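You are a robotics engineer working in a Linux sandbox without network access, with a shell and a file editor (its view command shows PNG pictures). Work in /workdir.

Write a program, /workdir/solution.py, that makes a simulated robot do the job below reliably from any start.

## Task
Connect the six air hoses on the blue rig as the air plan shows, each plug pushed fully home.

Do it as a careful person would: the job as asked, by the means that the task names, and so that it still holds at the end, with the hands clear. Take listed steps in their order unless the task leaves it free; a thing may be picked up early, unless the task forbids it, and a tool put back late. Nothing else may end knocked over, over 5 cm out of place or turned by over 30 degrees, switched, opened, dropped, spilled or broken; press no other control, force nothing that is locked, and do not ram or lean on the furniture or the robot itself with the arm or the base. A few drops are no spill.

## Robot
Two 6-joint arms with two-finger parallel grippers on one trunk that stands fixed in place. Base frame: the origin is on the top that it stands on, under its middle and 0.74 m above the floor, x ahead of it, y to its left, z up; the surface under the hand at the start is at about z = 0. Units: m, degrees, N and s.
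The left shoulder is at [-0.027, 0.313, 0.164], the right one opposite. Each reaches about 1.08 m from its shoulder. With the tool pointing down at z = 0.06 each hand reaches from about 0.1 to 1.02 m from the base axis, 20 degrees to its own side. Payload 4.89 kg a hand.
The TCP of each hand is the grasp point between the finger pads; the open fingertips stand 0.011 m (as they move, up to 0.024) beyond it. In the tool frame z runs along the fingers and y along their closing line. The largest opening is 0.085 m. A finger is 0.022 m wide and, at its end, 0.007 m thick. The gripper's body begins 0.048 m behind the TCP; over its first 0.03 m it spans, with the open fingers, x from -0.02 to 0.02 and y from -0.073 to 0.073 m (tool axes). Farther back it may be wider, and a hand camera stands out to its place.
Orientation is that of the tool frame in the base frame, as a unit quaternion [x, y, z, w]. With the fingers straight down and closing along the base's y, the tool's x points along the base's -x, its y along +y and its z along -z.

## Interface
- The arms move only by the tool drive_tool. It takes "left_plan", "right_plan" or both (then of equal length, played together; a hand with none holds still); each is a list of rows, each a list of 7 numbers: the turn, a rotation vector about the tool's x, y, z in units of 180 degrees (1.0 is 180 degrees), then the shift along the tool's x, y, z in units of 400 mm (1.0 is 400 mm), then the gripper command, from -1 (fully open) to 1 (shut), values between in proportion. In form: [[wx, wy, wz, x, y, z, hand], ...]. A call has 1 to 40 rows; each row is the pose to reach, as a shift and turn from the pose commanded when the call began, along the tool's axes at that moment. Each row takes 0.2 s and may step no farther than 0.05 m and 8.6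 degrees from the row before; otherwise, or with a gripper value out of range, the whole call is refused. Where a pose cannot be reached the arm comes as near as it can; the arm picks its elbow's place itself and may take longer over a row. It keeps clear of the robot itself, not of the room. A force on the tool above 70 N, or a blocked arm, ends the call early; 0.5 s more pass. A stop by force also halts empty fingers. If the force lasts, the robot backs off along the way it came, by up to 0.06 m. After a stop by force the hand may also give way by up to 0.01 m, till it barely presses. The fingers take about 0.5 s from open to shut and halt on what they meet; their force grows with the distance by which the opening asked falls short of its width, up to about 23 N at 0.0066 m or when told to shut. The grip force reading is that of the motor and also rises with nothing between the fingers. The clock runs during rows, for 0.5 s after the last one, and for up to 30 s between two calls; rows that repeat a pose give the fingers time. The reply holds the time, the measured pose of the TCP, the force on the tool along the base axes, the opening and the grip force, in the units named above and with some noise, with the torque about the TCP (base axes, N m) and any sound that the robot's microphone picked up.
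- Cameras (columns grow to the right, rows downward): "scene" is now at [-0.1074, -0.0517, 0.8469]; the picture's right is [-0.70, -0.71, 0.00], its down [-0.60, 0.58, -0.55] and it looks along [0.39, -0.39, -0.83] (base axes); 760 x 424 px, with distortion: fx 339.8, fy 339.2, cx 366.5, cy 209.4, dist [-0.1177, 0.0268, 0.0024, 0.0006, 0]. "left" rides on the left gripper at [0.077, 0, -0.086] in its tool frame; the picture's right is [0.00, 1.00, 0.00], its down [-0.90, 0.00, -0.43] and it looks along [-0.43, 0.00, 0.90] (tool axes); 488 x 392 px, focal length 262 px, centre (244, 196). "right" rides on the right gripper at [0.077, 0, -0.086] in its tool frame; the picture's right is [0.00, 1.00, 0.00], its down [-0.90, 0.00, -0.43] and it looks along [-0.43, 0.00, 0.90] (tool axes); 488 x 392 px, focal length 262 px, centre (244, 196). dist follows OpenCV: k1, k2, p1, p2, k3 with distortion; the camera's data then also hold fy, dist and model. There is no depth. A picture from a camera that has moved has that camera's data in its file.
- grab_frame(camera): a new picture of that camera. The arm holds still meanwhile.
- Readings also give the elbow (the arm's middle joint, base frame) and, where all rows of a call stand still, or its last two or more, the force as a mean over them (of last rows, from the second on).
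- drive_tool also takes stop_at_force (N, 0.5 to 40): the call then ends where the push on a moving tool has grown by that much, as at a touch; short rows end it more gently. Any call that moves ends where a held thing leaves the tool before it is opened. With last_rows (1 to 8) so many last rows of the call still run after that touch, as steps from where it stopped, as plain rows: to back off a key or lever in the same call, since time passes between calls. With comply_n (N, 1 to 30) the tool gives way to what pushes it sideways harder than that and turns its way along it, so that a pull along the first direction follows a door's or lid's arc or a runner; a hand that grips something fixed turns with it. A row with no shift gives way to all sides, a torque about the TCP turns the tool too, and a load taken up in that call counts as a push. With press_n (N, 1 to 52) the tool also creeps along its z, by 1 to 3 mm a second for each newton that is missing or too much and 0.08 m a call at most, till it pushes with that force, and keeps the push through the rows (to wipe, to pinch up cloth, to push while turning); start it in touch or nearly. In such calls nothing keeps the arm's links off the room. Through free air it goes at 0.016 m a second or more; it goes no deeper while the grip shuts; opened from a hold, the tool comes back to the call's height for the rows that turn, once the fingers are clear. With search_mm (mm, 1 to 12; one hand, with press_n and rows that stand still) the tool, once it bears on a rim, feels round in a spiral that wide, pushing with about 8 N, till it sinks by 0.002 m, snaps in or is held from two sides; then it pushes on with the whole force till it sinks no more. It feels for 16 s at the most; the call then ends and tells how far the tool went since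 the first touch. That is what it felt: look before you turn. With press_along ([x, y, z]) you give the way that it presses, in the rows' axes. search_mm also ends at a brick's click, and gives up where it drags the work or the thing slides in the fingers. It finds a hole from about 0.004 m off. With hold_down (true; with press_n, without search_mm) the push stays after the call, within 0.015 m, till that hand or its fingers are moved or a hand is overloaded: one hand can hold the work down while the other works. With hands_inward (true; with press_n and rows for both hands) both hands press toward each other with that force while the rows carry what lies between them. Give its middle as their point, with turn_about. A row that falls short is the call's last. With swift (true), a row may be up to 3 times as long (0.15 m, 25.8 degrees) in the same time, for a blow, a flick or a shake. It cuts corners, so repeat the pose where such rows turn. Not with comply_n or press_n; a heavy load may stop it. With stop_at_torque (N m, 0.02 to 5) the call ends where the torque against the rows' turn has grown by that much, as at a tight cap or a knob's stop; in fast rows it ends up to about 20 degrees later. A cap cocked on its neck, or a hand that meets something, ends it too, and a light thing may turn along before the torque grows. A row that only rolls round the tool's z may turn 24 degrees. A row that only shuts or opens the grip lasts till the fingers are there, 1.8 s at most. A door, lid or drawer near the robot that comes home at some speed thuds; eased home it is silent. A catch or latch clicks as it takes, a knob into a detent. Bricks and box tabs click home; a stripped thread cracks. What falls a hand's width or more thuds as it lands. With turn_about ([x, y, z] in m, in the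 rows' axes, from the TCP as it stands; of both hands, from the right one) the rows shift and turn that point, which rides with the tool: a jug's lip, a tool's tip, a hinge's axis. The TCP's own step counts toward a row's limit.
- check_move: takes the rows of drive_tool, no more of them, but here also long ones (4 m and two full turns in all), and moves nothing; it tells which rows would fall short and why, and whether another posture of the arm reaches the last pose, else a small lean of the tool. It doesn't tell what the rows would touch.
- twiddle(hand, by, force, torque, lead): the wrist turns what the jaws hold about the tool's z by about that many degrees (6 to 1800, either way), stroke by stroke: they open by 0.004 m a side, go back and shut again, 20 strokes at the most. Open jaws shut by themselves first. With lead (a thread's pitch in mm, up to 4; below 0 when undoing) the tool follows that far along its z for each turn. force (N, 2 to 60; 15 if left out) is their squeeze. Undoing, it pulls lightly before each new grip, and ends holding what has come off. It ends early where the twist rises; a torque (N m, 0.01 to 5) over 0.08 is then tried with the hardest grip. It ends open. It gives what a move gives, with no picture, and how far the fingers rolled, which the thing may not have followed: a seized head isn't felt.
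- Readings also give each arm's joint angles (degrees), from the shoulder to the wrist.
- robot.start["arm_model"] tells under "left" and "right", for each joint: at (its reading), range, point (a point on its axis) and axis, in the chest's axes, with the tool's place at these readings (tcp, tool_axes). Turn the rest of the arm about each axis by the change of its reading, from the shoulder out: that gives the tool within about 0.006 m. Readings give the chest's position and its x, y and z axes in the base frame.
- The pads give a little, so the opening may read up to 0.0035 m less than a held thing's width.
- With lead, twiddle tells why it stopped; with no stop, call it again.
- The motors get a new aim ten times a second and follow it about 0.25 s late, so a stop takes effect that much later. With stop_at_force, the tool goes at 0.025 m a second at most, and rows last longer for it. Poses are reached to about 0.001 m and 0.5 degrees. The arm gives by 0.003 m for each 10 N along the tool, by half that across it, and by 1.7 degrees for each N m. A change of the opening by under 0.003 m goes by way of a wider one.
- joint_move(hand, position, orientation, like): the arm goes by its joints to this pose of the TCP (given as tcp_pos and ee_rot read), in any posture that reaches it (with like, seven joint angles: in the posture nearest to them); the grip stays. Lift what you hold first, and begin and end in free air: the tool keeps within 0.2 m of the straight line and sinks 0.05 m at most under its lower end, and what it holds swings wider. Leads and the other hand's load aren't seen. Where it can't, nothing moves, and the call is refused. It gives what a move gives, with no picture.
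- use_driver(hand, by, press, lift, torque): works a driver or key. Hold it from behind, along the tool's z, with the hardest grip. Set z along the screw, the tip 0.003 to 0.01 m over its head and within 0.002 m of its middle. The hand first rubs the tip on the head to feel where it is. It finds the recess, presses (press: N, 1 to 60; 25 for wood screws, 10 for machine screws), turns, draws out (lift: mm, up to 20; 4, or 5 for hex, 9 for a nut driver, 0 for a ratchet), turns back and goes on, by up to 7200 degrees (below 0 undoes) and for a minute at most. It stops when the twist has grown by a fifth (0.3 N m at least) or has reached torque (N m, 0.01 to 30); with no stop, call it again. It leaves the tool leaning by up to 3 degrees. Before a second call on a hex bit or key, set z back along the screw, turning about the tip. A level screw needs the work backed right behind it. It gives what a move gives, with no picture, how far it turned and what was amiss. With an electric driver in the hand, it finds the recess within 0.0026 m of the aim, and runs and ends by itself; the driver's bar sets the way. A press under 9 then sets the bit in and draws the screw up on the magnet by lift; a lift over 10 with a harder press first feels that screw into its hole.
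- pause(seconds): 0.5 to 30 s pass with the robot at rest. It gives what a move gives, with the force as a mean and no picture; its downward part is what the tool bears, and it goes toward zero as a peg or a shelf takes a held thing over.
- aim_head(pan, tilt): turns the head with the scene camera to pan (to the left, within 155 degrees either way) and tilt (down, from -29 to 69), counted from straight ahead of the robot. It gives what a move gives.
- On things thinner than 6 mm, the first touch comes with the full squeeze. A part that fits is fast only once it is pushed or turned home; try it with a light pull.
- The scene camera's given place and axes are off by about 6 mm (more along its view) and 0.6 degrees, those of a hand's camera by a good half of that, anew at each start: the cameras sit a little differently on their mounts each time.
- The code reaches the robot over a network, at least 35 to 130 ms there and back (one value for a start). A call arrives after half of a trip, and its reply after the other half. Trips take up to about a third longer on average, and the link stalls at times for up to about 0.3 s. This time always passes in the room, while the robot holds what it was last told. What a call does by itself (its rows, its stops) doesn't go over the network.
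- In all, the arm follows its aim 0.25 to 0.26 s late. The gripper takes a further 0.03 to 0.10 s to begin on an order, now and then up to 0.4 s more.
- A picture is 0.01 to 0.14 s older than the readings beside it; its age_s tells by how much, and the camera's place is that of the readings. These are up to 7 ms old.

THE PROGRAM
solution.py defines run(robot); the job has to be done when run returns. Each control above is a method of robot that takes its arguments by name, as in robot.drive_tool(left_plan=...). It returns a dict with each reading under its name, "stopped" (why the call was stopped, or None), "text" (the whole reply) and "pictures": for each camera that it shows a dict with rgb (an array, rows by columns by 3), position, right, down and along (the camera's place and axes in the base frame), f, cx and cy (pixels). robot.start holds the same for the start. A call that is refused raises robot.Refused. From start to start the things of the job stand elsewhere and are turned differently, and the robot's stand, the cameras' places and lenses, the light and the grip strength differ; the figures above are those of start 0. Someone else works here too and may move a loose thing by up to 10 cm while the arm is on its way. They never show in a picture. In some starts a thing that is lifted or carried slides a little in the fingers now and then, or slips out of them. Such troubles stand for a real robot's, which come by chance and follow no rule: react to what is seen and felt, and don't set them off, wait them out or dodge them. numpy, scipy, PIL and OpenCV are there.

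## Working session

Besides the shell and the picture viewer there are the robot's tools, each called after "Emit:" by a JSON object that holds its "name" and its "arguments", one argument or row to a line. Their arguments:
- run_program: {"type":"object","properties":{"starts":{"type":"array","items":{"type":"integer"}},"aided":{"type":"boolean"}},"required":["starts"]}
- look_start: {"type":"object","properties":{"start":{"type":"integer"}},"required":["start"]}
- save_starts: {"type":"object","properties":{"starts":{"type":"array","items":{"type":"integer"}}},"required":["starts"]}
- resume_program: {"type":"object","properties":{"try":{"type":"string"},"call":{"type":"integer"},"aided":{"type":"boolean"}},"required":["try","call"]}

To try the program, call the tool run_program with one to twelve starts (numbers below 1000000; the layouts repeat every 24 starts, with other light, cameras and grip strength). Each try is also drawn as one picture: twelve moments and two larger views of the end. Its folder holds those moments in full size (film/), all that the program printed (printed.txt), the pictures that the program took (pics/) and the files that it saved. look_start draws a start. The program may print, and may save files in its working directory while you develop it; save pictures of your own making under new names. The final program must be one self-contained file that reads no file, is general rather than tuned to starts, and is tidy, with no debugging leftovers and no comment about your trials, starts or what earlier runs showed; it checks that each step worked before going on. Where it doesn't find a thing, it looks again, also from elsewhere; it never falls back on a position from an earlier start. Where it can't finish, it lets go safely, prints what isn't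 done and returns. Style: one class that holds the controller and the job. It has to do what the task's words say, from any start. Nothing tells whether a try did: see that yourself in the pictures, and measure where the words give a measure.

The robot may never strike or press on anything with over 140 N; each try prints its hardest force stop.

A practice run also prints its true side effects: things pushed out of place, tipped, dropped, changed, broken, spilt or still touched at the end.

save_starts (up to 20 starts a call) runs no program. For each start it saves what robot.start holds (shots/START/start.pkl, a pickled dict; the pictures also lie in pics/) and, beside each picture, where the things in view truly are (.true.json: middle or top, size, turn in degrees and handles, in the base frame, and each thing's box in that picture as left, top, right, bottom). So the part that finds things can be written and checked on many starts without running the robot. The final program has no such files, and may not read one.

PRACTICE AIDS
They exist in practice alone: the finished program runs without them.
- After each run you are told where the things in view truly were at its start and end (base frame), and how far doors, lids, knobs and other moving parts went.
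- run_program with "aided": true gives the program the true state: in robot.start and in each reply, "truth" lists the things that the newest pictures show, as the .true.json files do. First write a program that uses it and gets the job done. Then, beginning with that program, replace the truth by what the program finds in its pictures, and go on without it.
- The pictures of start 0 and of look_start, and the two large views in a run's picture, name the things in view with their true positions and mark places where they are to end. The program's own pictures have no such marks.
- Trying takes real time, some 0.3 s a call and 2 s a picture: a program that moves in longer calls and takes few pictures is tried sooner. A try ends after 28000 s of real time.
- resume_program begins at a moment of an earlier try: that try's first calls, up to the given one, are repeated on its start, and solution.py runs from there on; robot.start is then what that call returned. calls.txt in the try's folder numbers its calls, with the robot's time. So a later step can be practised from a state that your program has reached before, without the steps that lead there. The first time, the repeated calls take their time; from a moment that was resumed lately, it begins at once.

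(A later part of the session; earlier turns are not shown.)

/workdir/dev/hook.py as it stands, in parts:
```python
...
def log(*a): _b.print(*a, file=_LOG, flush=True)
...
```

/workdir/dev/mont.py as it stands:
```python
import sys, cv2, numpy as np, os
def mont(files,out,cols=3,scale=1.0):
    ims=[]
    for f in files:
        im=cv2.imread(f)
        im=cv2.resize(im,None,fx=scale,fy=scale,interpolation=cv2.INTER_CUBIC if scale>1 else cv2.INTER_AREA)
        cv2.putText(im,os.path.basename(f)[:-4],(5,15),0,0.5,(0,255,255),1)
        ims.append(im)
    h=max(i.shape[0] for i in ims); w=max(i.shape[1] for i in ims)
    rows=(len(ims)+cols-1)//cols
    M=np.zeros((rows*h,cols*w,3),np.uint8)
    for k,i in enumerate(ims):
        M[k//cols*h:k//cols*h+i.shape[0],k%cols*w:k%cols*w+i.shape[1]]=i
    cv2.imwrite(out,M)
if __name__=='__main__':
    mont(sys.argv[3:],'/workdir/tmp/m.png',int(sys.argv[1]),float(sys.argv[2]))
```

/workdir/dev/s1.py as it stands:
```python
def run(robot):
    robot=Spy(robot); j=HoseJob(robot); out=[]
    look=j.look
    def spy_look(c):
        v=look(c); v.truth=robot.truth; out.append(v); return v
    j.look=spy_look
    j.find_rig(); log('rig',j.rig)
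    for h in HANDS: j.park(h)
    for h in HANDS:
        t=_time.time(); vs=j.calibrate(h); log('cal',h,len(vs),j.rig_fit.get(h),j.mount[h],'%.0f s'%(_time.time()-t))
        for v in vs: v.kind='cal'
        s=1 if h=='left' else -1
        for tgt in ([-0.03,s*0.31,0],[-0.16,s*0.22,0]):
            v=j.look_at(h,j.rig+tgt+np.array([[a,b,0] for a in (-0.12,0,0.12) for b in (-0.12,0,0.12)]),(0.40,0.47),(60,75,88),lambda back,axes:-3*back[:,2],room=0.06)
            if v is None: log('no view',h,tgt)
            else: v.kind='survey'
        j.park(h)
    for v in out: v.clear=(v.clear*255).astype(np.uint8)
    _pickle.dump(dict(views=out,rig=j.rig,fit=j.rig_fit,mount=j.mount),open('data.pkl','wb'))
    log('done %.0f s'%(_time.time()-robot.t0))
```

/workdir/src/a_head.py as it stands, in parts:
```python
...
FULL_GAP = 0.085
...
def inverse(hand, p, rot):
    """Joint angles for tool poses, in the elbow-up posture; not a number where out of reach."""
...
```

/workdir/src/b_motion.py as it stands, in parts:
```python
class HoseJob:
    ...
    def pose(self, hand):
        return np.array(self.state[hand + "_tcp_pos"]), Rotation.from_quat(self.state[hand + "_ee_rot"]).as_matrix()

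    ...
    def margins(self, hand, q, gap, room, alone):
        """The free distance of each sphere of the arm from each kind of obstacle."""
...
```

Emit:
{"name": "run_program", "arguments": {
  "starts": [2,4,6,7,8,13,14,20,23],
  "aided": true
}}

```text
start 2: the program ran to its end; ended at 83 s after 29 calls; force stops 0; side effects: none; picture: runs/015_start2/film.png
truly, at the start (base frame, m): blue air hose middle [0.263, -0.802, 0.004]; blue hose plug middle [0.171, -0.744, 0.007], turned -110.0 degrees; blue hose plug middle [0.155, -0.787, 0.007], turned -110.0 degrees; black air hose middle [0.293, -0.334, 0.009]; black hose plug middle [0.184, -0.338, 0.007], turned -76.0 degrees; black hose plug middle [0.195, -0.382, 0.007], turned -76.0 degrees; green air hose middle [0.364, -0.155, 0.004]; green hose plug middle [0.255, -0.14, 0.007], turned -86.0 degrees; green hose plug middle [0.259, -0.186, 0.007], turned -86.0 degrees; yellow air hose middle [0.325, -0.943, 0.004]; yellow hose plug middle [0.228, -0.893, 0.007], turned -105.0 degrees; yellow hose plug middle [0.216, -0.937, 0.007], turned -105.0 degrees; orange air hose middle [0.433, -0.761, 0.004]; orange hose plug middle [0.334, -0.753, 0.007], turned -84.0 degrees; orange hose plug middle [0.337, -0.796, 0.008], turned -85.0 degrees; red air hose middle [0.412, -0.328, 0.004]
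truly, at the end (base frame, m): blue air hose middle [0.263, -0.802, 0.004]; blue hose plug middle [0.171, -0.744, 0.007], turned -110.0 degrees; blue hose plug middle [0.155, -0.787, 0.007], turned -110.0 degrees; black air hose middle [0.293, -0.334, 0.009]; black hose plug middle [0.184, -0.338, 0.007], turned -76.0 degrees; black hose plug middle [0.195, -0.382, 0.007], turned -76.0 degrees; green air hose middle [0.364, -0.155, 0.004]; green hose plug middle [0.255, -0.14, 0.007], turned -86.0 degrees; green hose plug middle [0.259, -0.186, 0.007], turned -86.0 degrees; yellow air hose middle [0.325, -0.943, 0.004]; yellow hose plug middle [0.228, -0.893, 0.007], turned -105.0 degrees; yellow hose plug middle [0.216, -0.937, 0.007], turned -105.0 degrees; orange air hose middle [0.433, -0.761, 0.004]; orange hose plug middle [0.334, -0.753, 0.007], turned -84.0 degrees; orange hose plug middle [0.337, -0.796, 0.008], turned -85.0 degrees; red air hose middle [0.412, -0.328, 0.004]

start 4: the program crashed; ended at 58 s after 20 calls; force stops 0; side effects: none; picture: runs/015_start4/film.png
truly, at the start (base frame, m): blue air hose middle [0.155, -0.213, 0.004]; blue hose plug middle [0.059, -0.161, 0.007], turned -81.0 degrees; blue hose plug middle [0.066, -0.206, 0.007], turned -80.0 degrees; black air hose middle [0.203, 0.214, 0.004]; black hose plug middle [0.092, 0.208, 0.007], turned -70.0 degrees; black hose plug middle [0.107, 0.165, 0.007], turned -70.0 degrees; green air hose middle [0.326, 0.411, 0.004]; green hose plug middle [0.22, 0.382, 0.007], turned -62.0 degrees; green hose plug middle [0.242, 0.341, 0.007], turned -62.0 degrees; yellow air hose middle [0.384, -0.416, 0.004]; yellow hose plug middle [0.293, -0.356, 0.007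], turned -111.0 degrees; yellow hose plug middle [0.276, -0.399, 0.007], turned -111.0 degrees; orange air hose middle [0.328, -0.22, 0.004]; orange hose plug middle [0.224, -0.187, 0.007], turned -96.0 degrees; orange hose plug middle [0.22, -0.231, 0.008], turned -97.0 degrees; red air hose middle [0.302, 0.288, 0.004]
truly, at the end (base frame, m): blue air hose middle [0.155, -0.213, 0.004]; blue hose plug middle [0.059, -0.161, 0.007], turned -81.0 degrees; blue hose plug middle [0.066, -0.206, 0.007], turned -80.0 degrees; black air hose middle [0.203, 0.214, 0.004]; black hose plug middle [0.092, 0.208, 0.007], turned -70.0 degrees; black hose plug middle [0.107, 0.165, 0.007], turned -70.0 degrees; green air hose middle [0.326, 0.411, 0.004]; green hose plug middle [0.22, 0.382, 0.007], turned -62.0 degrees; green hose plug middle [0.242, 0.341, 0.007], turned -62.0 degrees; yellow air hose middle [0.384, -0.416, 0.004]; yellow hose plug middle [0.293, -0.356, 0.007], turned -111.0 degrees; yellow hose plug middle [0.276, -0.399, 0.007], turned -111.0 degrees; orange air hose middle [0.328, -0.22, 0.004]; orange hose plug middle [0.224, -0.187, 0.007], turned -96.0 degrees; orange hose plug middle [0.22, -0.231, 0.008], turned -97.0 degrees; red air hose middle [0.302, 0.288, 0.004]
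Traceback (most recent call last):
  File "solution.py", line 519, in run
    t=_time.time(); vs=j.calibrate(h); log('cal',h,len(vs),j.rig_fit.get(h),j.mount[h],'%.0f s'%(_time.time()-t))
                       ~~~~~~~~~~~^^^
  File "solution.py", line 469, in calibrate
    view = self.look_at(hand, [self.port(name) for name in PORTS], (0.3, 0.37), (50, 65, 85), novelty, 0.06)
  File "solution.py", line 398, in look_at
    self.go(hand, q[free[np.argmin(total[free] + 4 * hidden.mean(-1))]], room)
    ~~~~~~~^^^^^^^^^^^^^^^^^^^^^^^^^^^^^^^^^^^^^^^^^^^^^^^^^^^^^^^^^^^^^^^^^^^
  File "solution.py", line 321, in go
    self.follow(hand, *forward(hand, np.concatenate([self.edge(a, b)[1:] for a, b in zip(path, path[1:])])), speed)
    ~~~~~~~~~~~^^^^^^^^^^^^^^^^^^^^^^^^^^^^^^^^^^^^^^^^^^^^^^^^^^^^^^^^^^^^^^^^^^^^^^^^^^^^^^^^^^^^^^^^^^^^^^^^^^^^
  File "solution.py", line 314, in follow
    raise Failed("the %s arm was stopped on its way" % hand)
<run_path>.Failed: the right arm was stopped on its way

start 6: the program ran to its end; ended at 85 s after 28 calls; force stops 0; side effects: none; picture: runs/015_start6/film.png
truly, at the start (base frame, m): blue air hose middle [0.297, -0.632, 0.009]; blue hose plug middle [0.189, -0.635, 0.007], turned -76.0 degrees; blue hose plug middle [0.2, -0.68, 0.007], turned -77.0 degrees; black air hose middle [0.233, -0.184, 0.004]; black hose plug middle [0.138, -0.231, 0.007], turned -59.0 degrees; black hose plug middle [0.162, -0.27, 0.007], turned -59.0 degrees; green air hose middle [0.485, -0.03, 0.005]; green hose plug middle [0.403, 0.041, 0.007], turned -119.0 degrees; green hose plug middle [0.385, 0.012, 0.007], turned -124.0 degrees; yellow air hose middle [0.475, -0.716, 0.004]; yellow hose plug middle [0.371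, -0.751, 0.007], turned -59.0 degrees; yellow hose plug middle [0.394, -0.79, 0.007], turned -59.0 degrees; orange air hose middle [0.421, -0.624, 0.004]; orange hose plug middle [0.337, -0.553, 0.007], turned -118.0 degrees; orange hose plug middle [0.315, -0.593, 0.007], turned -118.0 degrees; red air hose middle [0.264, -0.021, 0.004]
truly, at the end (base frame, m): blue air hose middle [0.297, -0.632, 0.009]; blue hose plug middle [0.189, -0.635, 0.007], turned -76.0 degrees; blue hose plug middle [0.2, -0.68, 0.007], turned -77.0 degrees; black air hose middle [0.233, -0.184, 0.004]; black hose plug middle [0.138, -0.231, 0.007], turned -59.0 degrees; black hose plug middle [0.162, -0.27, 0.007], turned -59.0 degrees; green air hose middle [0.485, -0.03, 0.005]; green hose plug middle [0.403, 0.041, 0.007], turned -119.0 degrees; green hose plug middle [0.385, 0.012, 0.007], turned -124.0 degrees; yellow air hose middle [0.475, -0.716, 0.004]; yellow hose plug middle [0.371, -0.751, 0.007], turned -59.0 degrees; yellow hose plug middle [0.394, -0.79, 0.007], turned -59.0 degrees; orange air hose middle [0.421, -0.624, 0.004]; red air hose middle [0.264, -0.021, 0.004]; red hose plug middle [0.162, -0.061, 0.007], turned -57.0 degrees; red hose plug middle [0.187, -0.099, 0.007], turned -57.0 degrees

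start 7: the program ran to its end; ended at 89 s after 29 calls; force stops 0; side effects: none; picture: runs/015_start7/film.png
truly, at the start (base frame, m): blue air hose middle [0.258, -0.82, 0.004]; blue hose plug middle [0.149, -0.809, 0.007], turned -84.0 degrees; blue hose plug middle [0.154, -0.854, 0.007], turned -84.0 degrees; black air hose middle [0.426, -0.347, 0.004]; black hose plug middle [0.316, -0.34, 0.007], turned -81.0 degrees; black hose plug middle [0.323, -0.385, 0.007], turned -82.0 degrees; green air hose middle [0.297, -0.199, 0.006]; green hose plug middle [0.211, -0.135, 0.007], turned -115.0 degrees; green hose plug middle [0.197, -0.159, 0.007], turned -123.0 degrees; yellow air hose middle [0.318, -0.957, 0.004]; yellow hose plug middle [0.22, -0.909, 0.007], turned -104.0 degrees; yellow hose plug middle [0.209, -0.954, 0.007], turned -104.0 degrees; orange air hose middle [0.245, -0.697, 0.007]; orange hose plug middle [0.154, -0.632, 0.007], turned -99.0 degrees; orange hose plug middle [0.147, -0.677, 0.007], turned -99.0 degrees; red air hose middle [0.251, -0.237, 0.008]
truly, at the end (base frame, m): blue air hose middle [0.258, -0.82, 0.004]; blue hose plug middle [0.149, -0.809, 0.007], turned -84.0 degrees; blue hose plug middle [0.154, -0.854, 0.007], turned -84.0 degrees; black air hose middle [0.426, -0.347, 0.004]; black hose plug middle [0.316, -0.34, 0.007], turned -81.0 degrees; black hose plug middle [0.323, -0.385, 0.007], turned -82.0 degrees; green air hose middle [0.297, -0.199, 0.006]; green hose plug middle [0.211, -0.135, 0.007], turned -115.0 degrees; green hose plug middle [0.197, -0.159, 0.007], turned -123.0 degrees; yellow air hose middle [0.318, -0.957, 0.004]; yellow hose plug middle [0.22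, -0.909, 0.007], turned -104.0 degrees; yellow hose plug middle [0.209, -0.954, 0.007], turned -104.0 degrees; orange air hose middle [0.245, -0.697, 0.007]; orange hose plug middle [0.154, -0.632, 0.007], turned -99.0 degrees; orange hose plug middle [0.147, -0.677, 0.007], turned -99.0 degrees; red air hose middle [0.251, -0.237, 0.008]

start 8: the program ran to its end; ended at 65 s after 28 calls; force stops 0; side effects: none; picture: runs/015_start8/film.png
truly, at the start (base frame, m): blue air hose middle [0.427, -0.286, 0.007]; blue hose plug middle [0.319, -0.276, 0.007], turned -83.0 degrees; blue hose plug middle [0.322, -0.324, 0.007], turned -81.0 degrees; black air hose middle [0.194, 0.086, 0.043]; black hose plug middle [0.11, 0.127, 0.007], turned -104.0 degrees; black hose plug middle [0.099, 0.083, 0.007], turned -105.0 degrees; green air hose middle [0.219, 0.313, 0.004]; yellow air hose middle [0.408, -0.425, 0.004]; yellow hose plug middle [0.303, -0.395, 0.007], turned -94.0 degrees; yellow hose plug middle [0.3, -0.441, 0.007], turned -94.0 degrees; orange air hose middle [0.184, -0.139, 0.007]; orange hose plug middle [0.086, -0.084, 0.007], turned -89.0 degrees; orange hose plug middle [0.087, -0.13, 0.007], turned -89.0 degrees; red air hose middle [0.379, 0.275, 0.004]; red hose plug middle [0.27, 0.29, 0.007], turned -86.0 degrees; red hose plug middle [0.274, 0.244, 0.007], turned -86.0 degrees
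truly, at the end (base frame, m): blue air hose middle [0.427, -0.286, 0.007]; blue hose plug middle [0.319, -0.276, 0.007], turned -83.0 degrees; blue hose plug middle [0.322, -0.324, 0.007], turned -81.0 degrees; black air hose middle [0.194, 0.086, 0.043]; black hose plug middle [0.11, 0.127, 0.007], turned -104.0 degrees; black hose plug middle [0.099, 0.083, 0.007], turned -105.0 degrees; green air hose middle [0.219, 0.313, 0.004]; green hose plug middle [0.111, 0.323, 0.007], turned -86.0 degrees; green hose plug middle [0.114, 0.277, 0.007], turned -86.0 degrees; yellow air hose middle [0.408, -0.425, 0.004]; yellow hose plug middle [0.303, -0.395, 0.007], turned -94.0 degrees; yellow hose plug middle [0.3, -0.441, 0.007], turned -94.0 degrees; orange air hose middle [0.184, -0.139, 0.007]; orange hose plug middle [0.086, -0.084, 0.007], turned -89.0 degrees; orange hose plug middle [0.087, -0.13, 0.007], turned -89.0 degrees; red air hose middle [0.379, 0.275, 0.004]

start 13: the program ran to its end; ended at 73 s after 29 calls; force stops 0; side effects: none; picture: runs/015_start13/film.png
truly, at the start (base frame, m): blue air hose middle [0.34, -0.308, 0.004]; blue hose plug middle [0.237, -0.344, 0.007], turned -59.0 degrees; blue hose plug middle [0.261, -0.384, 0.007], turned -59.0 degrees; black air hose middle [0.191, 0.08, 0.011]; black hose plug middle [0.091, 0.105, 0.007], turned 67.0 degrees; black hose plug middle [0.085, 0.08, 0.009], turned 98.0 degrees; green air hose middle [0.137, 0.258, 0.004]; green hose plug middle [0.03, 0.239, 0.007], turned -93.0 degrees; yellow air hose middle [0.299, -0.456, 0.004]; yellow hose plug middle [0.189, -0.446, 0.007], turned -83.0 degrees; orange air hose middle [0.092, -0.149, 0.02]; orange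 hose plug middle [0.05, -0.141, 0.007], turned -59.0 degrees; orange hose plug middle [0.073, -0.18, 0.007], turned -59.0 degrees; red air hose middle [0.248, 0.192, 0.006]; red hose plug middle [0.151, 0.235, 0.013], turned 58.0 degrees; red hose plug middle [0.145, 0.212, 0.009], turned 86.0 degrees
truly, at the end (base frame, m): blue air hose middle [0.34, -0.308, 0.004]; blue hose plug middle [0.237, -0.344, 0.007], turned -59.0 degrees; blue hose plug middle [0.261, -0.384, 0.007], turned -59.0 degrees; black air hose middle [0.191, 0.08, 0.011]; black hose plug middle [0.091, 0.105, 0.007], turned 67.0 degrees; black hose plug middle [0.085, 0.08, 0.009], turned 98.0 degrees; green air hose middle [0.137, 0.258, 0.004]; green hose plug middle [0.031, 0.285, 0.007], turned -92.0 degrees; green hose plug middle [0.03, 0.239, 0.007], turned -93.0 degrees; yellow air hose middle [0.299, -0.456, 0.004]; yellow hose plug middle [0.189, -0.446, 0.007], turned -83.0 degrees; yellow hose plug middle [0.195, -0.491, 0.007], turned -83.0 degrees; orange air hose middle [0.092, -0.149, 0.02]; orange hose plug middle [0.05, -0.141, 0.007], turned -59.0 degrees; orange hose plug middle [0.073, -0.18, 0.007], turned -59.0 degrees; red air hose middle [0.248, 0.192, 0.006]

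start 14: the program ran to its end; ended at 74 s after 28 calls; force stops 0; side effects: none; picture: runs/015_start14/film.png
truly, at the start (base frame, m): blue air hose middle [0.325, -0.753, 0.004]; blue hose plug middle [0.217, -0.731, 0.007], turned -89.0 degrees; blue hose plug middle [0.218, -0.777, 0.007], turned -89.0 degrees; black air hose middle [0.228, -0.31, 0.026]; black hose plug middle [0.18, -0.299, 0.007], turned -126.0 degrees; black hose plug middle [0.154, -0.338, 0.007], turned -125.0 degrees; green air hose middle [0.431, -0.018, 0.004]; green hose plug middle [0.322, -0.03, 0.007], turned -72.0 degrees; green hose plug middle [0.337, -0.073, 0.007], turned -72.0 degrees; yellow air hose middle [0.432, -0.892, 0.004]; yellow hose plug middle [0.354, -0.814, 0.007], turned -123.0 degrees; yellow hose plug middle [0.329, -0.852, 0.007], turned -123.0 degrees; orange air hose middle [0.225, -0.587, 0.007]; red air hose middle [0.447, -0.183, 0.004]; red hose plug middle [0.36, -0.145, 0.007], turned -121.0 degrees; red hose plug middle [0.336, -0.184, 0.007], turned -121.0 degrees
truly, at the end (base frame, m): blue air hose middle [0.325, -0.753, 0.004]; blue hose plug middle [0.217, -0.731, 0.007], turned -89.0 degrees; blue hose plug middle [0.218, -0.777, 0.007], turned -89.0 degrees; black air hose middle [0.228, -0.31, 0.026]; black hose plug middle [0.18, -0.299, 0.007], turned -126.0 degrees; black hose plug middle [0.154, -0.338, 0.007], turned -125.0 degrees; green air hose middle [0.431, -0.018, 0.004]; green hose plug middle [0.322, -0.03, 0.007], turned -72.0 degrees; green hose plug middle [0.337, -0.073, 0.007], turned -72.0 degrees; yellow air hose middle [0.432, -0.892, 0.004]; yellow hose plug middle [0.354, -0.814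, 0.007], turned -123.0 degrees; yellow hose plug middle [0.329, -0.852, 0.007], turned -123.0 degrees; orange air hose middle [0.225, -0.587, 0.007]; orange hose plug middle [0.146, -0.507, 0.007], turned -112.0 degrees; red air hose middle [0.447, -0.183, 0.004]; red hose plug middle [0.36, -0.145, 0.007], turned -121.0 degrees

start 20: the program crashed; ended at 53 s after 20 calls; force stops 0; side effects: none; picture: runs/015_start20/film.png
truly, at the start (base frame, m): blue air hose middle [0.368, -0.331, 0.004]; blue hose plug middle [0.259, -0.343, 0.007], turned -72.0 degrees; blue hose plug middle [0.273, -0.386, 0.007], turned -72.0 degrees; black air hose middle [0.171, 0.099, 0.004]; black hose plug middle [0.076, 0.127, 0.007], turned -110.0 degrees; black hose plug middle [0.061, 0.084, 0.007], turned -109.0 degrees; green air hose middle [0.161, 0.223, 0.004]; green hose plug middle [0.054, 0.246, 0.007], turned -89.0 degrees; green hose plug middle [0.054, 0.2, 0.007], turned -90.0 degrees; yellow air hose middle [0.317, -0.526, 0.004]; yellow hose plug middle [0.232, -0.457, 0.007], turned -117.0 degrees; orange air hose middle [0.226, -0.258, 0.004]; orange hose plug middle [0.135, -0.32, 0.007], turned -68.0 degrees; red air hose middle [0.264, 0.194, 0.005]; red hose plug middle [0.179, 0.273, 0.007], turned -119.0 degrees; red hose plug middle [0.149, 0.187, 0.007], turned -100.0 degrees
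truly, at the end (base frame, m): blue air hose middle [0.368, -0.331, 0.004]; blue hose plug middle [0.259, -0.343, 0.007], turned -72.0 degrees; blue hose plug middle [0.273, -0.386, 0.007], turned -72.0 degrees; black air hose middle [0.171, 0.099, 0.004]; black hose plug middle [0.076, 0.127, 0.007], turned -110.0 degrees; black hose plug middle [0.061, 0.084, 0.007], turned -109.0 degrees; green air hose middle [0.161, 0.223, 0.004]; green hose plug middle [0.054, 0.246, 0.007], turned -89.0 degrees; green hose plug middle [0.054, 0.2, 0.007], turned -90.0 degrees; yellow air hose middle [0.317, -0.526, 0.004]; yellow hose plug middle [0.232, -0.457, 0.007], turned -117.0 degrees; yellow hose plug middle [0.211, -0.498, 0.007], turned -117.0 degrees; orange air hose middle [0.226, -0.258, 0.004]; orange hose plug middle [0.118, -0.278, 0.007], turned -68.0 degrees; orange hose plug middle [0.135, -0.32, 0.007], turned -68.0 degrees; red air hose middle [0.264, 0.194, 0.005]
Traceback (most recent call last):
  File "solution.py", line 519, in run
    t=_time.time(); vs=j.calibrate(h); log('cal',h,len(vs),j.rig_fit.get(h),j.mount[h],'%.0f s'%(_time.time()-t))
                       ~~~~~~~~~~~^^^
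  File "solution.py", line 469, in calibrate
    view = self.look_at(hand, [self.port(name) for name in PORTS], (0.3, 0.37), (50, 65, 85), novelty, 0.06)
  File "solution.py", line 398, in look_at
    self.go(hand, q[free[np.argmin(total[free] + 4 * hidden.mean(-1))]], room)
    ~~~~~~~^^^^^^^^^^^^^^^^^^^^^^^^^^^^^^^^^^^^^^^^^^^^^^^^^^^^^^^^^^^^^^^^^^^
  File "solution.py", line 321, in go
    self.follow(hand, *forward(hand, np.concatenate([self.edge(a, b)[1:] for a, b in zip(path, path[1:])])), speed)
    ~~~~~~~~~~~^^^^^^^^^^^^^^^^^^^^^^^^^^^^^^^^^^^^^^^^^^^^^^^^^^^^^^^^^^^^^^^^^^^^^^^^^^^^^^^^^^^^^^^^^^^^^^^^^^^^
  File "solution.py", line 314, in follow
    raise Failed("the %s arm was stopped on its way" % hand)
<run_path>.Failed: the right arm was stopped on its way

start 23: the program crashed; ended at 20 s after 7 calls; force stops 0; side effects: none; picture: runs/015_start23/film.png
truly, at the start (base frame, m): blue air hose middle [0.393, -0.436, 0.006]; blue hose plug middle [0.294, -0.382, 0.007], turned -106.0 degrees; blue hose plug middle [0.282, -0.456, 0.013], turned -93.0 degrees; black air hose middle [0.316, 0.098, 0.004]; black hose plug middle [0.209, 0.127, 0.007], turned -93.0 degrees; black hose plug middle [0.209, 0.078, 0.009], turned -93.0 degrees; green air hose middle [0.372, 0.32, 0.004]; green hose plug middle [0.266, 0.349, 0.007], turned -93.0 degrees; green hose plug middle [0.264, 0.303, 0.007], turned -93.0 degrees; yellow air hose middle [0.294, -0.487, 0.004]; yellow hose plug middle [0.194, -0.529, 0.007], turned -55.0 degrees; yellow hose plug middle [0.216, -0.566, 0.007], turned -57.0 degrees; red air hose middle [0.131, 0.107, 0.004]; red hose plug middle [0.038, 0.166, 0.007], turned -110.0 degrees; red hose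 plug middle [0.023, 0.123, 0.007], turned -111.0 degrees; air plan middle [0.496, -0.17, 0.133], turned -85.0 degrees
truly, at the end (base frame, m): blue air hose middle [0.393, -0.436, 0.006]; blue hose plug middle [0.294, -0.382, 0.007], turned -106.0 degrees; blue hose plug middle [0.282, -0.456, 0.013], turned -93.0 degrees; black air hose middle [0.316, 0.098, 0.004]; black hose plug middle [0.209, 0.127, 0.007], turned -93.0 degrees; black hose plug middle [0.209, 0.078, 0.009], turned -93.0 degrees; green air hose middle [0.372, 0.32, 0.004]; green hose plug middle [0.266, 0.349, 0.007], turned -93.0 degrees; green hose plug middle [0.264, 0.303, 0.007], turned -93.0 degrees; yellow air hose middle [0.294, -0.487, 0.004]; yellow hose plug middle [0.194, -0.529, 0.007], turned -55.0 degrees; yellow hose plug middle [0.216, -0.566, 0.007], turned -57.0 degrees; orange air hose middle [0.204, -0.275, 0.004]; orange hose plug middle [0.092, -0.275, 0.007], turned -63.0 degrees; orange hose plug middle [0.113, -0.316, 0.007], turned -63.0 degrees; red air hose middle [0.131, 0.107, 0.004]
Traceback (most recent call last):
  File "solution.py", line 519, in run
    t=_time.time(); vs=j.calibrate(h); log('cal',h,len(vs),j.rig_fit.get(h),j.mount[h],'%.0f s'%(_time.time()-t))
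                       ~~~~~~~~~~~^^^
  File "solution.py", line 469, in calibrate
    view = self.look_at(hand, [self.port(name) for name in PORTS], (0.3, 0.37), (50, 65, 85), novelty, 0.06)
  File "solution.py", line 398, in look_at
    self.go(hand, q[free[np.argmin(total[free] + 4 * hidden.mean(-1))]], room)
    ~~~~~~~^^^^^^^^^^^^^^^^^^^^^^^^^^^^^^^^^^^^^^^^^^^^^^^^^^^^^^^^^^^^^^^^^^^
  File "solution.py", line 321, in go
    self.follow(hand, *forward(hand, np.concatenate([self.edge(a, b)[1:] for a, b in zip(path, path[1:])])), speed)
    ~~~~~~~~~~~^^^^^^^^^^^^^^^^^^^^^^^^^^^^^^^^^^^^^^^^^^^^^^^^^^^^^^^^^^^^^^^^^^^^^^^^^^^^^^^^^^^^^^^^^^^^^^^^^^^^
  File "solution.py", line 314, in follow
    raise Failed("the %s arm was stopped on its way" % hand)
<run_path>.Failed: the left arm was stopped on its way
```

```bash
cd /workdir; for s in 4 20 23; do cat runs/015_start$s/log.txt; tail -n 3 runs/015_start$s/calls.txt; done; grep -h cal runs/015_start{2,6,7,8,13,14}/log.txt; python3 dev/mont.py 3 0.6 runs/015_start{4,20,23}/film/11*.png
```

```text
rig [ 0.25  -0.015  0.   ]
cal left 4 [ 0.2538 -0.0102 -0.0005 -0.0004 -0.0005  0.0008] [-0.0007 -0.0009  0.0098  0.0002 -0.0065 -0.0007] 14 s
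   #20 right rows 40 t 58 F [0.0, 0.5, -0.8] gap 0.0852  ['right hand out of reach, approached as far as the arm can']
18 52.5 s drive_tool
19 52.6 s grab_frame
20 57.8 s drive_tool
rig [ 0.26  -0.045  0.   ]
cal left 4 [ 0.254  -0.0595 -0.0004  0.      0.0006  0.0001] [-0.0007  0.0009 -0.0001 -0.0001 -0.0026  0.0013] 13 s
   #20 right rows 24 t 53 F [0.1, 0.4, 0.4] gap 0.0853  ['right hand out of reach, approached as far as the arm can']
18 49.7 s drive_tool
19 49.8 s grab_frame
20 53.4 s drive_tool
rig [ 0.265 -0.11   0.   ]
   #7 left rows 13 t 20 F [0.3, 0.6, -0.5] gap 0.0852  ['left hand out of reach, approached as far as the arm can']
5 17.4 s drive_tool
6 17.5 s grab_frame
7 19.5 s drive_tool
cal left 4 [ 0.3538 -0.5594 -0.0005  0.0009 -0.0002  0.0001] [ 0.0001  0.0048 -0.0048 -0.0041 -0.0001  0.0022] 13 s
cal right 4 [ 0.3541 -0.5606  0.0005 -0.0007  0.0002  0.    ] [ 0.0015 -0.0017 -0.0032  0.0026 -0.0039  0.0095] 11 s
cal left 4 [ 0.3541 -0.3602 -0.0002  0.0002 -0.0001  0.0003] [ 0.0019  0.0025 -0.0038 -0.0033 -0.0001 -0.0026] 16 s
cal right 4 [ 0.355  -0.3601  0.0005  0.0008 -0.0011  0.0028] [-0.0013 -0.0034  0.0052 -0.0018  0.006   0.0055] 12 s
cal left 4 [ 0.3534 -0.5597 -0.0001 -0.0009  0.0018  0.0006] [ 0.0035 -0.0017  0.0028 -0.0034 -0.0039 -0.0003] 18 s
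cal right 4 [ 0.3538 -0.5611  0.0005 -0.0001  0.0006 -0.001 ] [ 0.001   0.0001 -0.0006 -0.0003 -0.0051 -0.0029] 12 s
cal left 4 [ 0.3044 -0.0102 -0.0003 -0.0007 -0.0005 -0.0011] [-0.0027  0.0049  0.0007  0.0062  0.0034  0.0026] 15 s
cal right 4 [ 0.3036 -0.0105  0.0003 -0.0007 -0.0004 -0.0008] [ 0.0043  0.0005  0.0003 -0.0002 -0.003  -0.0028] 11 s
cal left 4 [ 0.2534 -0.0599 -0.0004 -0.0009  0.0005 -0.0016] [-0.0018 -0.001  -0.0005  0.005   0.0028  0.0003] 15 s
cal right 4 [ 0.2544 -0.0601  0.0003 -0.0003 -0.0004 -0.0011] [ 0.0005 -0.004  -0.0041 -0.005   0.0026 -0.0018] 13 s
cal left 4 [ 0.3543 -0.4603 -0.0001 -0.0005 -0.0014  0.0014] [-0.0045  0.0003  0.0021  0.0045  0.0023  0.0014] 12 s
cal right 4 [ 0.3545 -0.4597  0.0004  0.0007  0.0014  0.0053] [-0.002  -0.0028 -0.0013 -0.0031  0.0061  0.0037] 10 s
```

View /workdir/tmp/m.png

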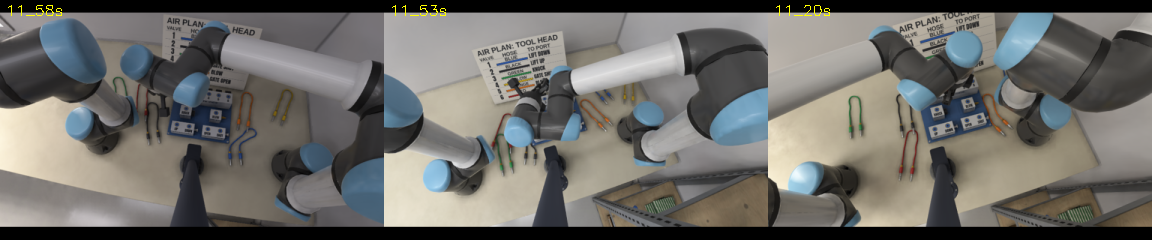

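```bash
cd /workdir; cat >> dev/hook.py <<'EOF'
_drive = HoseJob.drive
def drive(s, hand, points, rots, **o):
    ok = _drive(s, hand, points, rots, **o)
    short = [k for k in s.state if 'out of reach' in k]
    if short:
        log('SHORT', s.state[short[0]], [l for l in s.state['text'].split('\n') if 'reach' in l], 'joints', s.state[hand + '_joint angles'])
        p, r = s.pose(hand); k = int(np.argmin(np.linalg.norm(points - p, axis=1))); log(' nearest row', k, 'of', len(points), points[k] - p)
        for i in range(max(k - 1, 0), min(k + 3, len(points))):
            q = inverse(hand, points[i], rots[i]); log('  ', np.degrees(q).round(), {a: round(float(b.min()), 3) for a, b in s.margins(hand, q[None], max(s.gap[hand], 0.014), 0, False).items()})
        rows = np.column_stack([Rotation.from_matrix(r.T @ rots[k:]).as_rotvec() / np.pi, (points[k:] - p) @ r / 0.4, np.full(len(points) - k, 1 - 2 * s.gap[hand] / FULL_GAP)])
        log('  check:', s.robot.check_move(**{hand + '_plan': rows.tolist()})['text'][:600])
    return ok
HoseJob.drive = drive
EOF
cat src/a_head.py src/b_motion.py dev/hook.py dev/s1.py > solution.py
```

```text
(no output)
```

Emit:
{"name": "run_program", "arguments": {
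  "starts": [4,20,23],
  "aided": true
}}

```text
start 4: the program crashed; ended at 58 s after 21 calls; force stops 0; side effects: none; picture: runs/016_start4/film.png
truly, at the start (base frame, m): blue air hose middle [0.155, -0.213, 0.004]; blue hose plug middle [0.059, -0.161, 0.007], turned -81.0 degrees; blue hose plug middle [0.066, -0.206, 0.007], turned -80.0 degrees; black air hose middle [0.203, 0.214, 0.004]; black hose plug middle [0.092, 0.208, 0.007], turned -70.0 degrees; black hose plug middle [0.107, 0.165, 0.007], turned -70.0 degrees; green air hose middle [0.326, 0.411, 0.004]; green hose plug middle [0.22, 0.382, 0.007], turned -62.0 degrees; green hose plug middle [0.242, 0.341, 0.007], turned -62.0 degrees; yellow air hose middle [0.384, -0.416, 0.004]; yellow hose plug middle [0.293, -0.356, 0.007], turned -111.0 degrees; yellow hose plug middle [0.276, -0.399, 0.007], turned -111.0 degrees; orange air hose middle [0.328, -0.22, 0.004]; orange hose plug middle [0.224, -0.187, 0.007], turned -96.0 degrees; orange hose plug middle [0.22, -0.231, 0.008], turned -97.0 degrees; red air hose middle [0.302, 0.288, 0.004]
truly, at the end (base frame, m): blue air hose middle [0.155, -0.213, 0.004]; blue hose plug middle [0.059, -0.161, 0.007], turned -81.0 degrees; blue hose plug middle [0.066, -0.206, 0.007], turned -80.0 degrees; black air hose middle [0.203, 0.214, 0.004]; black hose plug middle [0.092, 0.208, 0.007], turned -70.0 degrees; black hose plug middle [0.107, 0.165, 0.007], turned -70.0 degrees; green air hose middle [0.326, 0.411, 0.004]; green hose plug middle [0.22, 0.382, 0.007], turned -62.0 degrees; green hose plug middle [0.242, 0.341, 0.007], turned -62.0 degrees; yellow air hose middle [0.384, -0.416, 0.004]; yellow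 hose plug middle [0.293, -0.356, 0.007], turned -111.0 degrees; yellow hose plug middle [0.276, -0.399, 0.007], turned -111.0 degrees; orange air hose middle [0.328, -0.22, 0.004]; orange hose plug middle [0.224, -0.187, 0.007], turned -96.0 degrees; orange hose plug middle [0.22, -0.231, 0.008], turned -97.0 degrees; red air hose middle [0.302, 0.288, 0.004]
Traceback (most recent call last):
  File "solution.py", line 532, in run
    t=_time.time(); vs=j.calibrate(h); log('cal',h,len(vs),j.rig_fit.get(h),j.mount[h],'%.0f s'%(_time.time()-t))
                       ~~~~~~~~~~~^^^
  File "solution.py", line 469, in calibrate
    view = self.look_at(hand, [self.port(name) for name in PORTS], (0.3, 0.37), (50, 65, 85), novelty, 0.06)
  File "solution.py", line 398, in look_at
    self.go(hand, q[free[np.argmin(total[free] + 4 * hidden.mean(-1))]], room)
    ~~~~~~~^^^^^^^^^^^^^^^^^^^^^^^^^^^^^^^^^^^^^^^^^^^^^^^^^^^^^^^^^^^^^^^^^^^
  File "solution.py", line 321, in go
    self.follow(hand, *forward(hand, np.concatenate([self.edge(a, b)[1:] for a, b in zip(path, path[1:])])), speed)
    ~~~~~~~~~~~^^^^^^^^^^^^^^^^^^^^^^^^^^^^^^^^^^^^^^^^^^^^^^^^^^^^^^^^^^^^^^^^^^^^^^^^^^^^^^^^^^^^^^^^^^^^^^^^^^^^
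  File "solution.py", line 314, in follow
    raise Failed("the %s arm was stopped on its way" % hand)
<run_path>.Failed: the right arm was stopped on its way

start 20: the program crashed; ended at 56 s after 22 calls; force stops 0; side effects: none; picture: runs/016_start20/film.png
truly, at the start (base frame, m): blue air hose middle [0.368, -0.331, 0.004]; blue hose plug middle [0.259, -0.343, 0.007], turned -72.0 degrees; blue hose plug middle [0.273, -0.386, 0.007], turned -72.0 degrees; black air hose middle [0.171, 0.099, 0.004]; black hose plug middle [0.076, 0.127, 0.007], turned -110.0 degrees; black hose plug middle [0.061, 0.084, 0.007], turned -109.0 degrees; green air hose middle [0.161, 0.223, 0.004]; green hose plug middle [0.054, 0.246, 0.007], turned -89.0 degrees; green hose plug middle [0.054, 0.2, 0.007], turned -90.0 degrees; yellow air hose middle [0.317, -0.526, 0.004]; yellow hose plug middle [0.232, -0.457, 0.007], turned -117.0 degrees; orange air hose middle [0.226, -0.258, 0.004]; orange hose plug middle [0.135, -0.32, 0.007], turned -68.0 degrees; red air hose middle [0.264, 0.194, 0.005]; red hose plug middle [0.179, 0.273, 0.007], turned -119.0 degrees; red hose plug middle [0.149, 0.187, 0.007], turned -100.0 degrees
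truly, at the end (base frame, m): blue air hose middle [0.368, -0.331, 0.004]; blue hose plug middle [0.259, -0.343, 0.007], turned -72.0 degrees; blue hose plug middle [0.273, -0.386, 0.007], turned -72.0 degrees; black air hose middle [0.171, 0.099, 0.004]; black hose plug middle [0.076, 0.127, 0.007], turned -110.0 degrees; black hose plug middle [0.061, 0.084, 0.007], turned -109.0 degrees; green air hose middle [0.161, 0.223, 0.004]; green hose plug middle [0.054, 0.246, 0.007], turned -89.0 degrees; green hose plug middle [0.054, 0.2, 0.007], turned -90.0 degrees; yellow air hose middle [0.317, -0.526, 0.004]; yellow hose plug middle [0.232, -0.457, 0.007], turned -117.0 degrees; yellow hose plug middle [0.211, -0.498, 0.007], turned -117.0 degrees; orange air hose middle [0.226, -0.258, 0.004]; orange hose plug middle [0.118, -0.278, 0.007], turned -68.0 degrees; orange hose plug middle [0.135, -0.32, 0.007], turned -68.0 degrees; red air hose middle [0.264, 0.194, 0.005]
Traceback (most recent call last):
  File "solution.py", line 532, in run
    t=_time.time(); vs=j.calibrate(h); log('cal',h,len(vs),j.rig_fit.get(h),j.mount[h],'%.0f s'%(_time.time()-t))
                       ~~~~~~~~~~~^^^
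  File "solution.py", line 469, in calibrate
    view = self.look_at(hand, [self.port(name) for name in PORTS], (0.3, 0.37), (50, 65, 85), novelty, 0.06)
  File "solution.py", line 398, in look_at
    self.go(hand, q[free[np.argmin(total[free] + 4 * hidden.mean(-1))]], room)
    ~~~~~~~^^^^^^^^^^^^^^^^^^^^^^^^^^^^^^^^^^^^^^^^^^^^^^^^^^^^^^^^^^^^^^^^^^^
  File "solution.py", line 321, in go
    self.follow(hand, *forward(hand, np.concatenate([self.edge(a, b)[1:] for a, b in zip(path, path[1:])])), speed)
    ~~~~~~~~~~~^^^^^^^^^^^^^^^^^^^^^^^^^^^^^^^^^^^^^^^^^^^^^^^^^^^^^^^^^^^^^^^^^^^^^^^^^^^^^^^^^^^^^^^^^^^^^^^^^^^^
  File "solution.py", line 314, in follow
    raise Failed("the %s arm was stopped on its way" % hand)
<run_path>.Failed: the right arm was stopped on its way

start 23: the program crashed; ended at 19 s after 8 calls; force stops 0; side effects: none; picture: runs/016_start23/film.png
truly, at the start (base frame, m): blue air hose middle [0.393, -0.436, 0.006]; blue hose plug middle [0.294, -0.382, 0.007], turned -106.0 degrees; blue hose plug middle [0.282, -0.456, 0.013], turned -93.0 degrees; black air hose middle [0.316, 0.098, 0.004]; black hose plug middle [0.209, 0.127, 0.007], turned -93.0 degrees; black hose plug middle [0.209, 0.078, 0.009], turned -93.0 degrees; green air hose middle [0.372, 0.32, 0.004]; green hose plug middle [0.266, 0.349, 0.007], turned -93.0 degrees; green hose plug middle [0.264, 0.303, 0.007], turned -93.0 degrees; yellow air hose middle [0.294, -0.487, 0.004]; yellow hose plug middle [0.194, -0.529, 0.007], turned -55.0 degrees; yellow hose plug middle [0.216, -0.566, 0.007], turned -57.0 degrees; red air hose middle [0.131, 0.107, 0.004]; red hose plug middle [0.038, 0.166, 0.007], turned -110.0 degrees; red hose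 plug middle [0.023, 0.123, 0.007], turned -111.0 degrees; air plan middle [0.496, -0.17, 0.133], turned -85.0 degrees
truly, at the end (base frame, m): blue air hose middle [0.393, -0.436, 0.006]; blue hose plug middle [0.294, -0.382, 0.007], turned -106.0 degrees; blue hose plug middle [0.282, -0.456, 0.013], turned -93.0 degrees; black air hose middle [0.316, 0.098, 0.004]; black hose plug middle [0.209, 0.127, 0.007], turned -93.0 degrees; black hose plug middle [0.209, 0.078, 0.009], turned -93.0 degrees; green air hose middle [0.372, 0.32, 0.004]; green hose plug middle [0.266, 0.349, 0.007], turned -93.0 degrees; green hose plug middle [0.264, 0.303, 0.007], turned -93.0 degrees; yellow air hose middle [0.294, -0.487, 0.004]; yellow hose plug middle [0.194, -0.529, 0.007], turned -55.0 degrees; yellow hose plug middle [0.216, -0.566, 0.007], turned -57.0 degrees; orange air hose middle [0.204, -0.275, 0.004]; orange hose plug middle [0.092, -0.275, 0.007], turned -63.0 degrees; orange hose plug middle [0.113, -0.316, 0.007], turned -63.0 degrees; red air hose middle [0.131, 0.107, 0.004]
Traceback (most recent call last):
  File "solution.py", line 532, in run
    t=_time.time(); vs=j.calibrate(h); log('cal',h,len(vs),j.rig_fit.get(h),j.mount[h],'%.0f s'%(_time.time()-t))
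                       ~~~~~~~~~~~^^^
  File "solution.py", line 469, in calibrate
    view = self.look_at(hand, [self.port(name) for name in PORTS], (0.3, 0.37), (50, 65, 85), novelty, 0.06)
  File "solution.py", line 398, in look_at
    self.go(hand, q[free[np.argmin(total[free] + 4 * hidden.mean(-1))]], room)
    ~~~~~~~^^^^^^^^^^^^^^^^^^^^^^^^^^^^^^^^^^^^^^^^^^^^^^^^^^^^^^^^^^^^^^^^^^^
  File "solution.py", line 321, in go
    self.follow(hand, *forward(hand, np.concatenate([self.edge(a, b)[1:] for a, b in zip(path, path[1:])])), speed)
    ~~~~~~~~~~~^^^^^^^^^^^^^^^^^^^^^^^^^^^^^^^^^^^^^^^^^^^^^^^^^^^^^^^^^^^^^^^^^^^^^^^^^^^^^^^^^^^^^^^^^^^^^^^^^^^^
  File "solution.py", line 314, in follow
    raise Failed("the %s arm was stopped on its way" % hand)
<run_path>.Failed: the left arm was stopped on its way
```

```bash
cd /workdir; cat runs/016_start*/log.txt
```

```text
rig [ 0.26  -0.045  0.   ]
cal left 4 [ 0.2539 -0.0596 -0.0004 -0.0021  0.0001 -0.0015] [-0.0004  0.0008  0.      0.0006 -0.0008  0.0005] 13 s
   #21 right rows 24 t 56 F [-0.3, -0.6, -0.7] gap 0.0853  ['right hand out of reach, approached as far as the arm can']
SHORT row 8 (row 8: the arm would meet the robot's body; short by 0.005 m and 1.0 degrees) ["right hand out of reach, approached as far as the arm can: row 8 (row 8: the arm would meet the robot's body; short by 0.005 m and 1.0 degrees)"] joints [70.6, 1.2, 0.0, 119.3, 123.8, 145.5, -133.9]
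 nearest row 7 of 24 [-0.0013 -0.0033  0.0011]
   [  69.    5.  114.  117.  142. -129.] {'walls': 0.112, 'shelf': 0.095, 'card': 0.172, 'table': 0.213, 'rig': 0.144, 'mast': 0.036, 'other arm': 0.078, 'upper arm': 0.213, 'forearm': 0.057}
   [  71.    1.  120.  125.  146. -135.] {'walls': 0.106, 'shelf': 0.093, 'card': 0.189, 'table': 0.222, 'rig': 0.154, 'mast': 0.024, 'other arm': 0.117, 'upper arm': 0.194, 'forearm': 0.053}
   [  73.   -2.  124.  133.  149. -140.] {'walls': 0.082, 'shelf': 0.086, 'card': 0.211, 'table': 0.243, 'rig': 0.176, 'mast': 0.009, 'other arm': 0.148, 'upper arm': 0.179, 'forearm': 0.05}
   [  73.   -4.  124.  138.  150. -142.] {'walls': 0.071, 'shelf': 0.083, 'card': 0.224, 'table': 0.273, 'rig': 0.206, 'mast': 0.005, 'other arm': 0.156, 'upper arm': 0.18, 'forearm': 0.049}
  check: right hand would fall short: row 1, 2, 3, 4 (row 1: the arm would meet the robot's body; short by 0.004 m and 1.0 degrees; another posture of the arm reaches the last pose)
rig [ 0.265 -0.11   0.   ]
   #7 left rows 13 t 19 F [0.1, -0.9, -0.5] gap 0.0852  ['left hand out of reach, approached as far as the arm can']
SHORT row 5 (row 5: the arm would meet the other arm; short by 0.016 m and 5.0 degrees) ['left hand out of reach, approached as far as the arm can: row 5 (row 5: the arm would meet the other arm; short by 0.016 m and 5.0 degrees)'] joints [63.7, 8.4, 0.0, 101.4, 113.5, 105.1, -57.1]
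 nearest row 3 of 13 [-0.0034  0.0053  0.0004]
   [ 65.   3. 110. 122. 107. -49.] {'walls': 0.346, 'shelf': 0.362, 'card': 0.198, 'table': 0.198, 'rig': 0.148, 'mast': 0.068, 'other arm': 0.026, 'upper arm': 0.225, 'forearm': 0.075}
   [ 64.   7. 103. 115. 106. -55.] {'walls': 0.321, 'shelf': 0.378, 'card': 0.184, 'table': 0.203, 'rig': 0.151, 'mast': 0.092, 'other arm': 0.01, 'upper arm': 0.237, 'forearm': 0.077}
   [ 63.  11.  97. 109. 104. -62.] {'walls': 0.296, 'shelf': 0.389, 'card': 0.169, 'table': 0.208, 'rig': 0.15, 'mast': 0.123, 'other arm': 0.009, 'upper arm': 0.245, 'forearm': 0.08}
   [ 61.  15.  90. 102. 103. -69.] {'walls': 0.27, 'shelf': 0.402, 'card': 0.155, 'table': 0.213, 'rig': 0.145, 'mast': 0.15, 'other arm': 0.019, 'upper arm': 0.25, 'forearm': 0.084}
  check: every row is in reach
rig [ 0.25  -0.015  0.   ]
cal left 4 [ 0.2538 -0.01   -0.0006  0.0001 -0.0003  0.0002] [-0.0007 -0.0008  0.0099  0.     -0.0065 -0.0015] 13 s
   #20 right rows 40 t 58 F [0.0, 0.5, -0.3] gap 0.0852  ['right hand out of reach, approached as far as the arm can']
SHORT row 19 (row 19: the arm would meet the other arm; short by 0.008 m and 10.0 degrees) ['right hand out of reach, approached as far as the arm can: row 19 (row 19: the arm would meet the other arm; short by 0.008 m and 10.0 degrees)'] joints [67.8, 10.8, 0.0, 94.7, 98.7, 109.1, 65.0]
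 nearest row 17 of 40 [ 0.0009 -0.0001 -0.0004]
   [ 68.  10.  96. 100. 109.  68.] {'walls': 0.064, 'shelf': 0.095, 'card': 0.237, 'table': 0.213, 'rig': 0.165, 'mast': 0.086, 'other arm': 0.004, 'upper arm': 0.245, 'forearm': 0.101}
   [ 68.  11.  94.  98. 109.  63.] {'walls': 0.064, 'shelf': 0.095, 'card': 0.238, 'table': 0.213, 'rig': 0.165, 'mast': 0.093, 'other arm': 0.003, 'upper arm': 0.246, 'forearm': 0.101}
   [ 67.  12.  92.  96. 108.  55.] {'walls': 0.065, 'shelf': 0.096, 'card': 0.236, 'table': 0.218, 'rig': 0.17, 'mast': 0.103, 'other arm': 0.002, 'upper arm': 0.248, 'forearm': 0.102}
   [ 66.  12.  90.  94. 107.  47.] {'walls': 0.065, 'shelf': 0.096, 'card': 0.231, 'table': 0.223, 'rig': 0.175, 'mast': 0.114, 'other arm': 0.003, 'upper arm': 0.25, 'forearm': 0.102}
  check: right hand would fall short: row 2, 3, 4, 5, 6, 7, 8, 9, 10, 11, 12, 13 (row 2: the arm would meet the other arm; short by 0.007 m and 7.0 degrees; another posture of the arm reaches the last pose)
```

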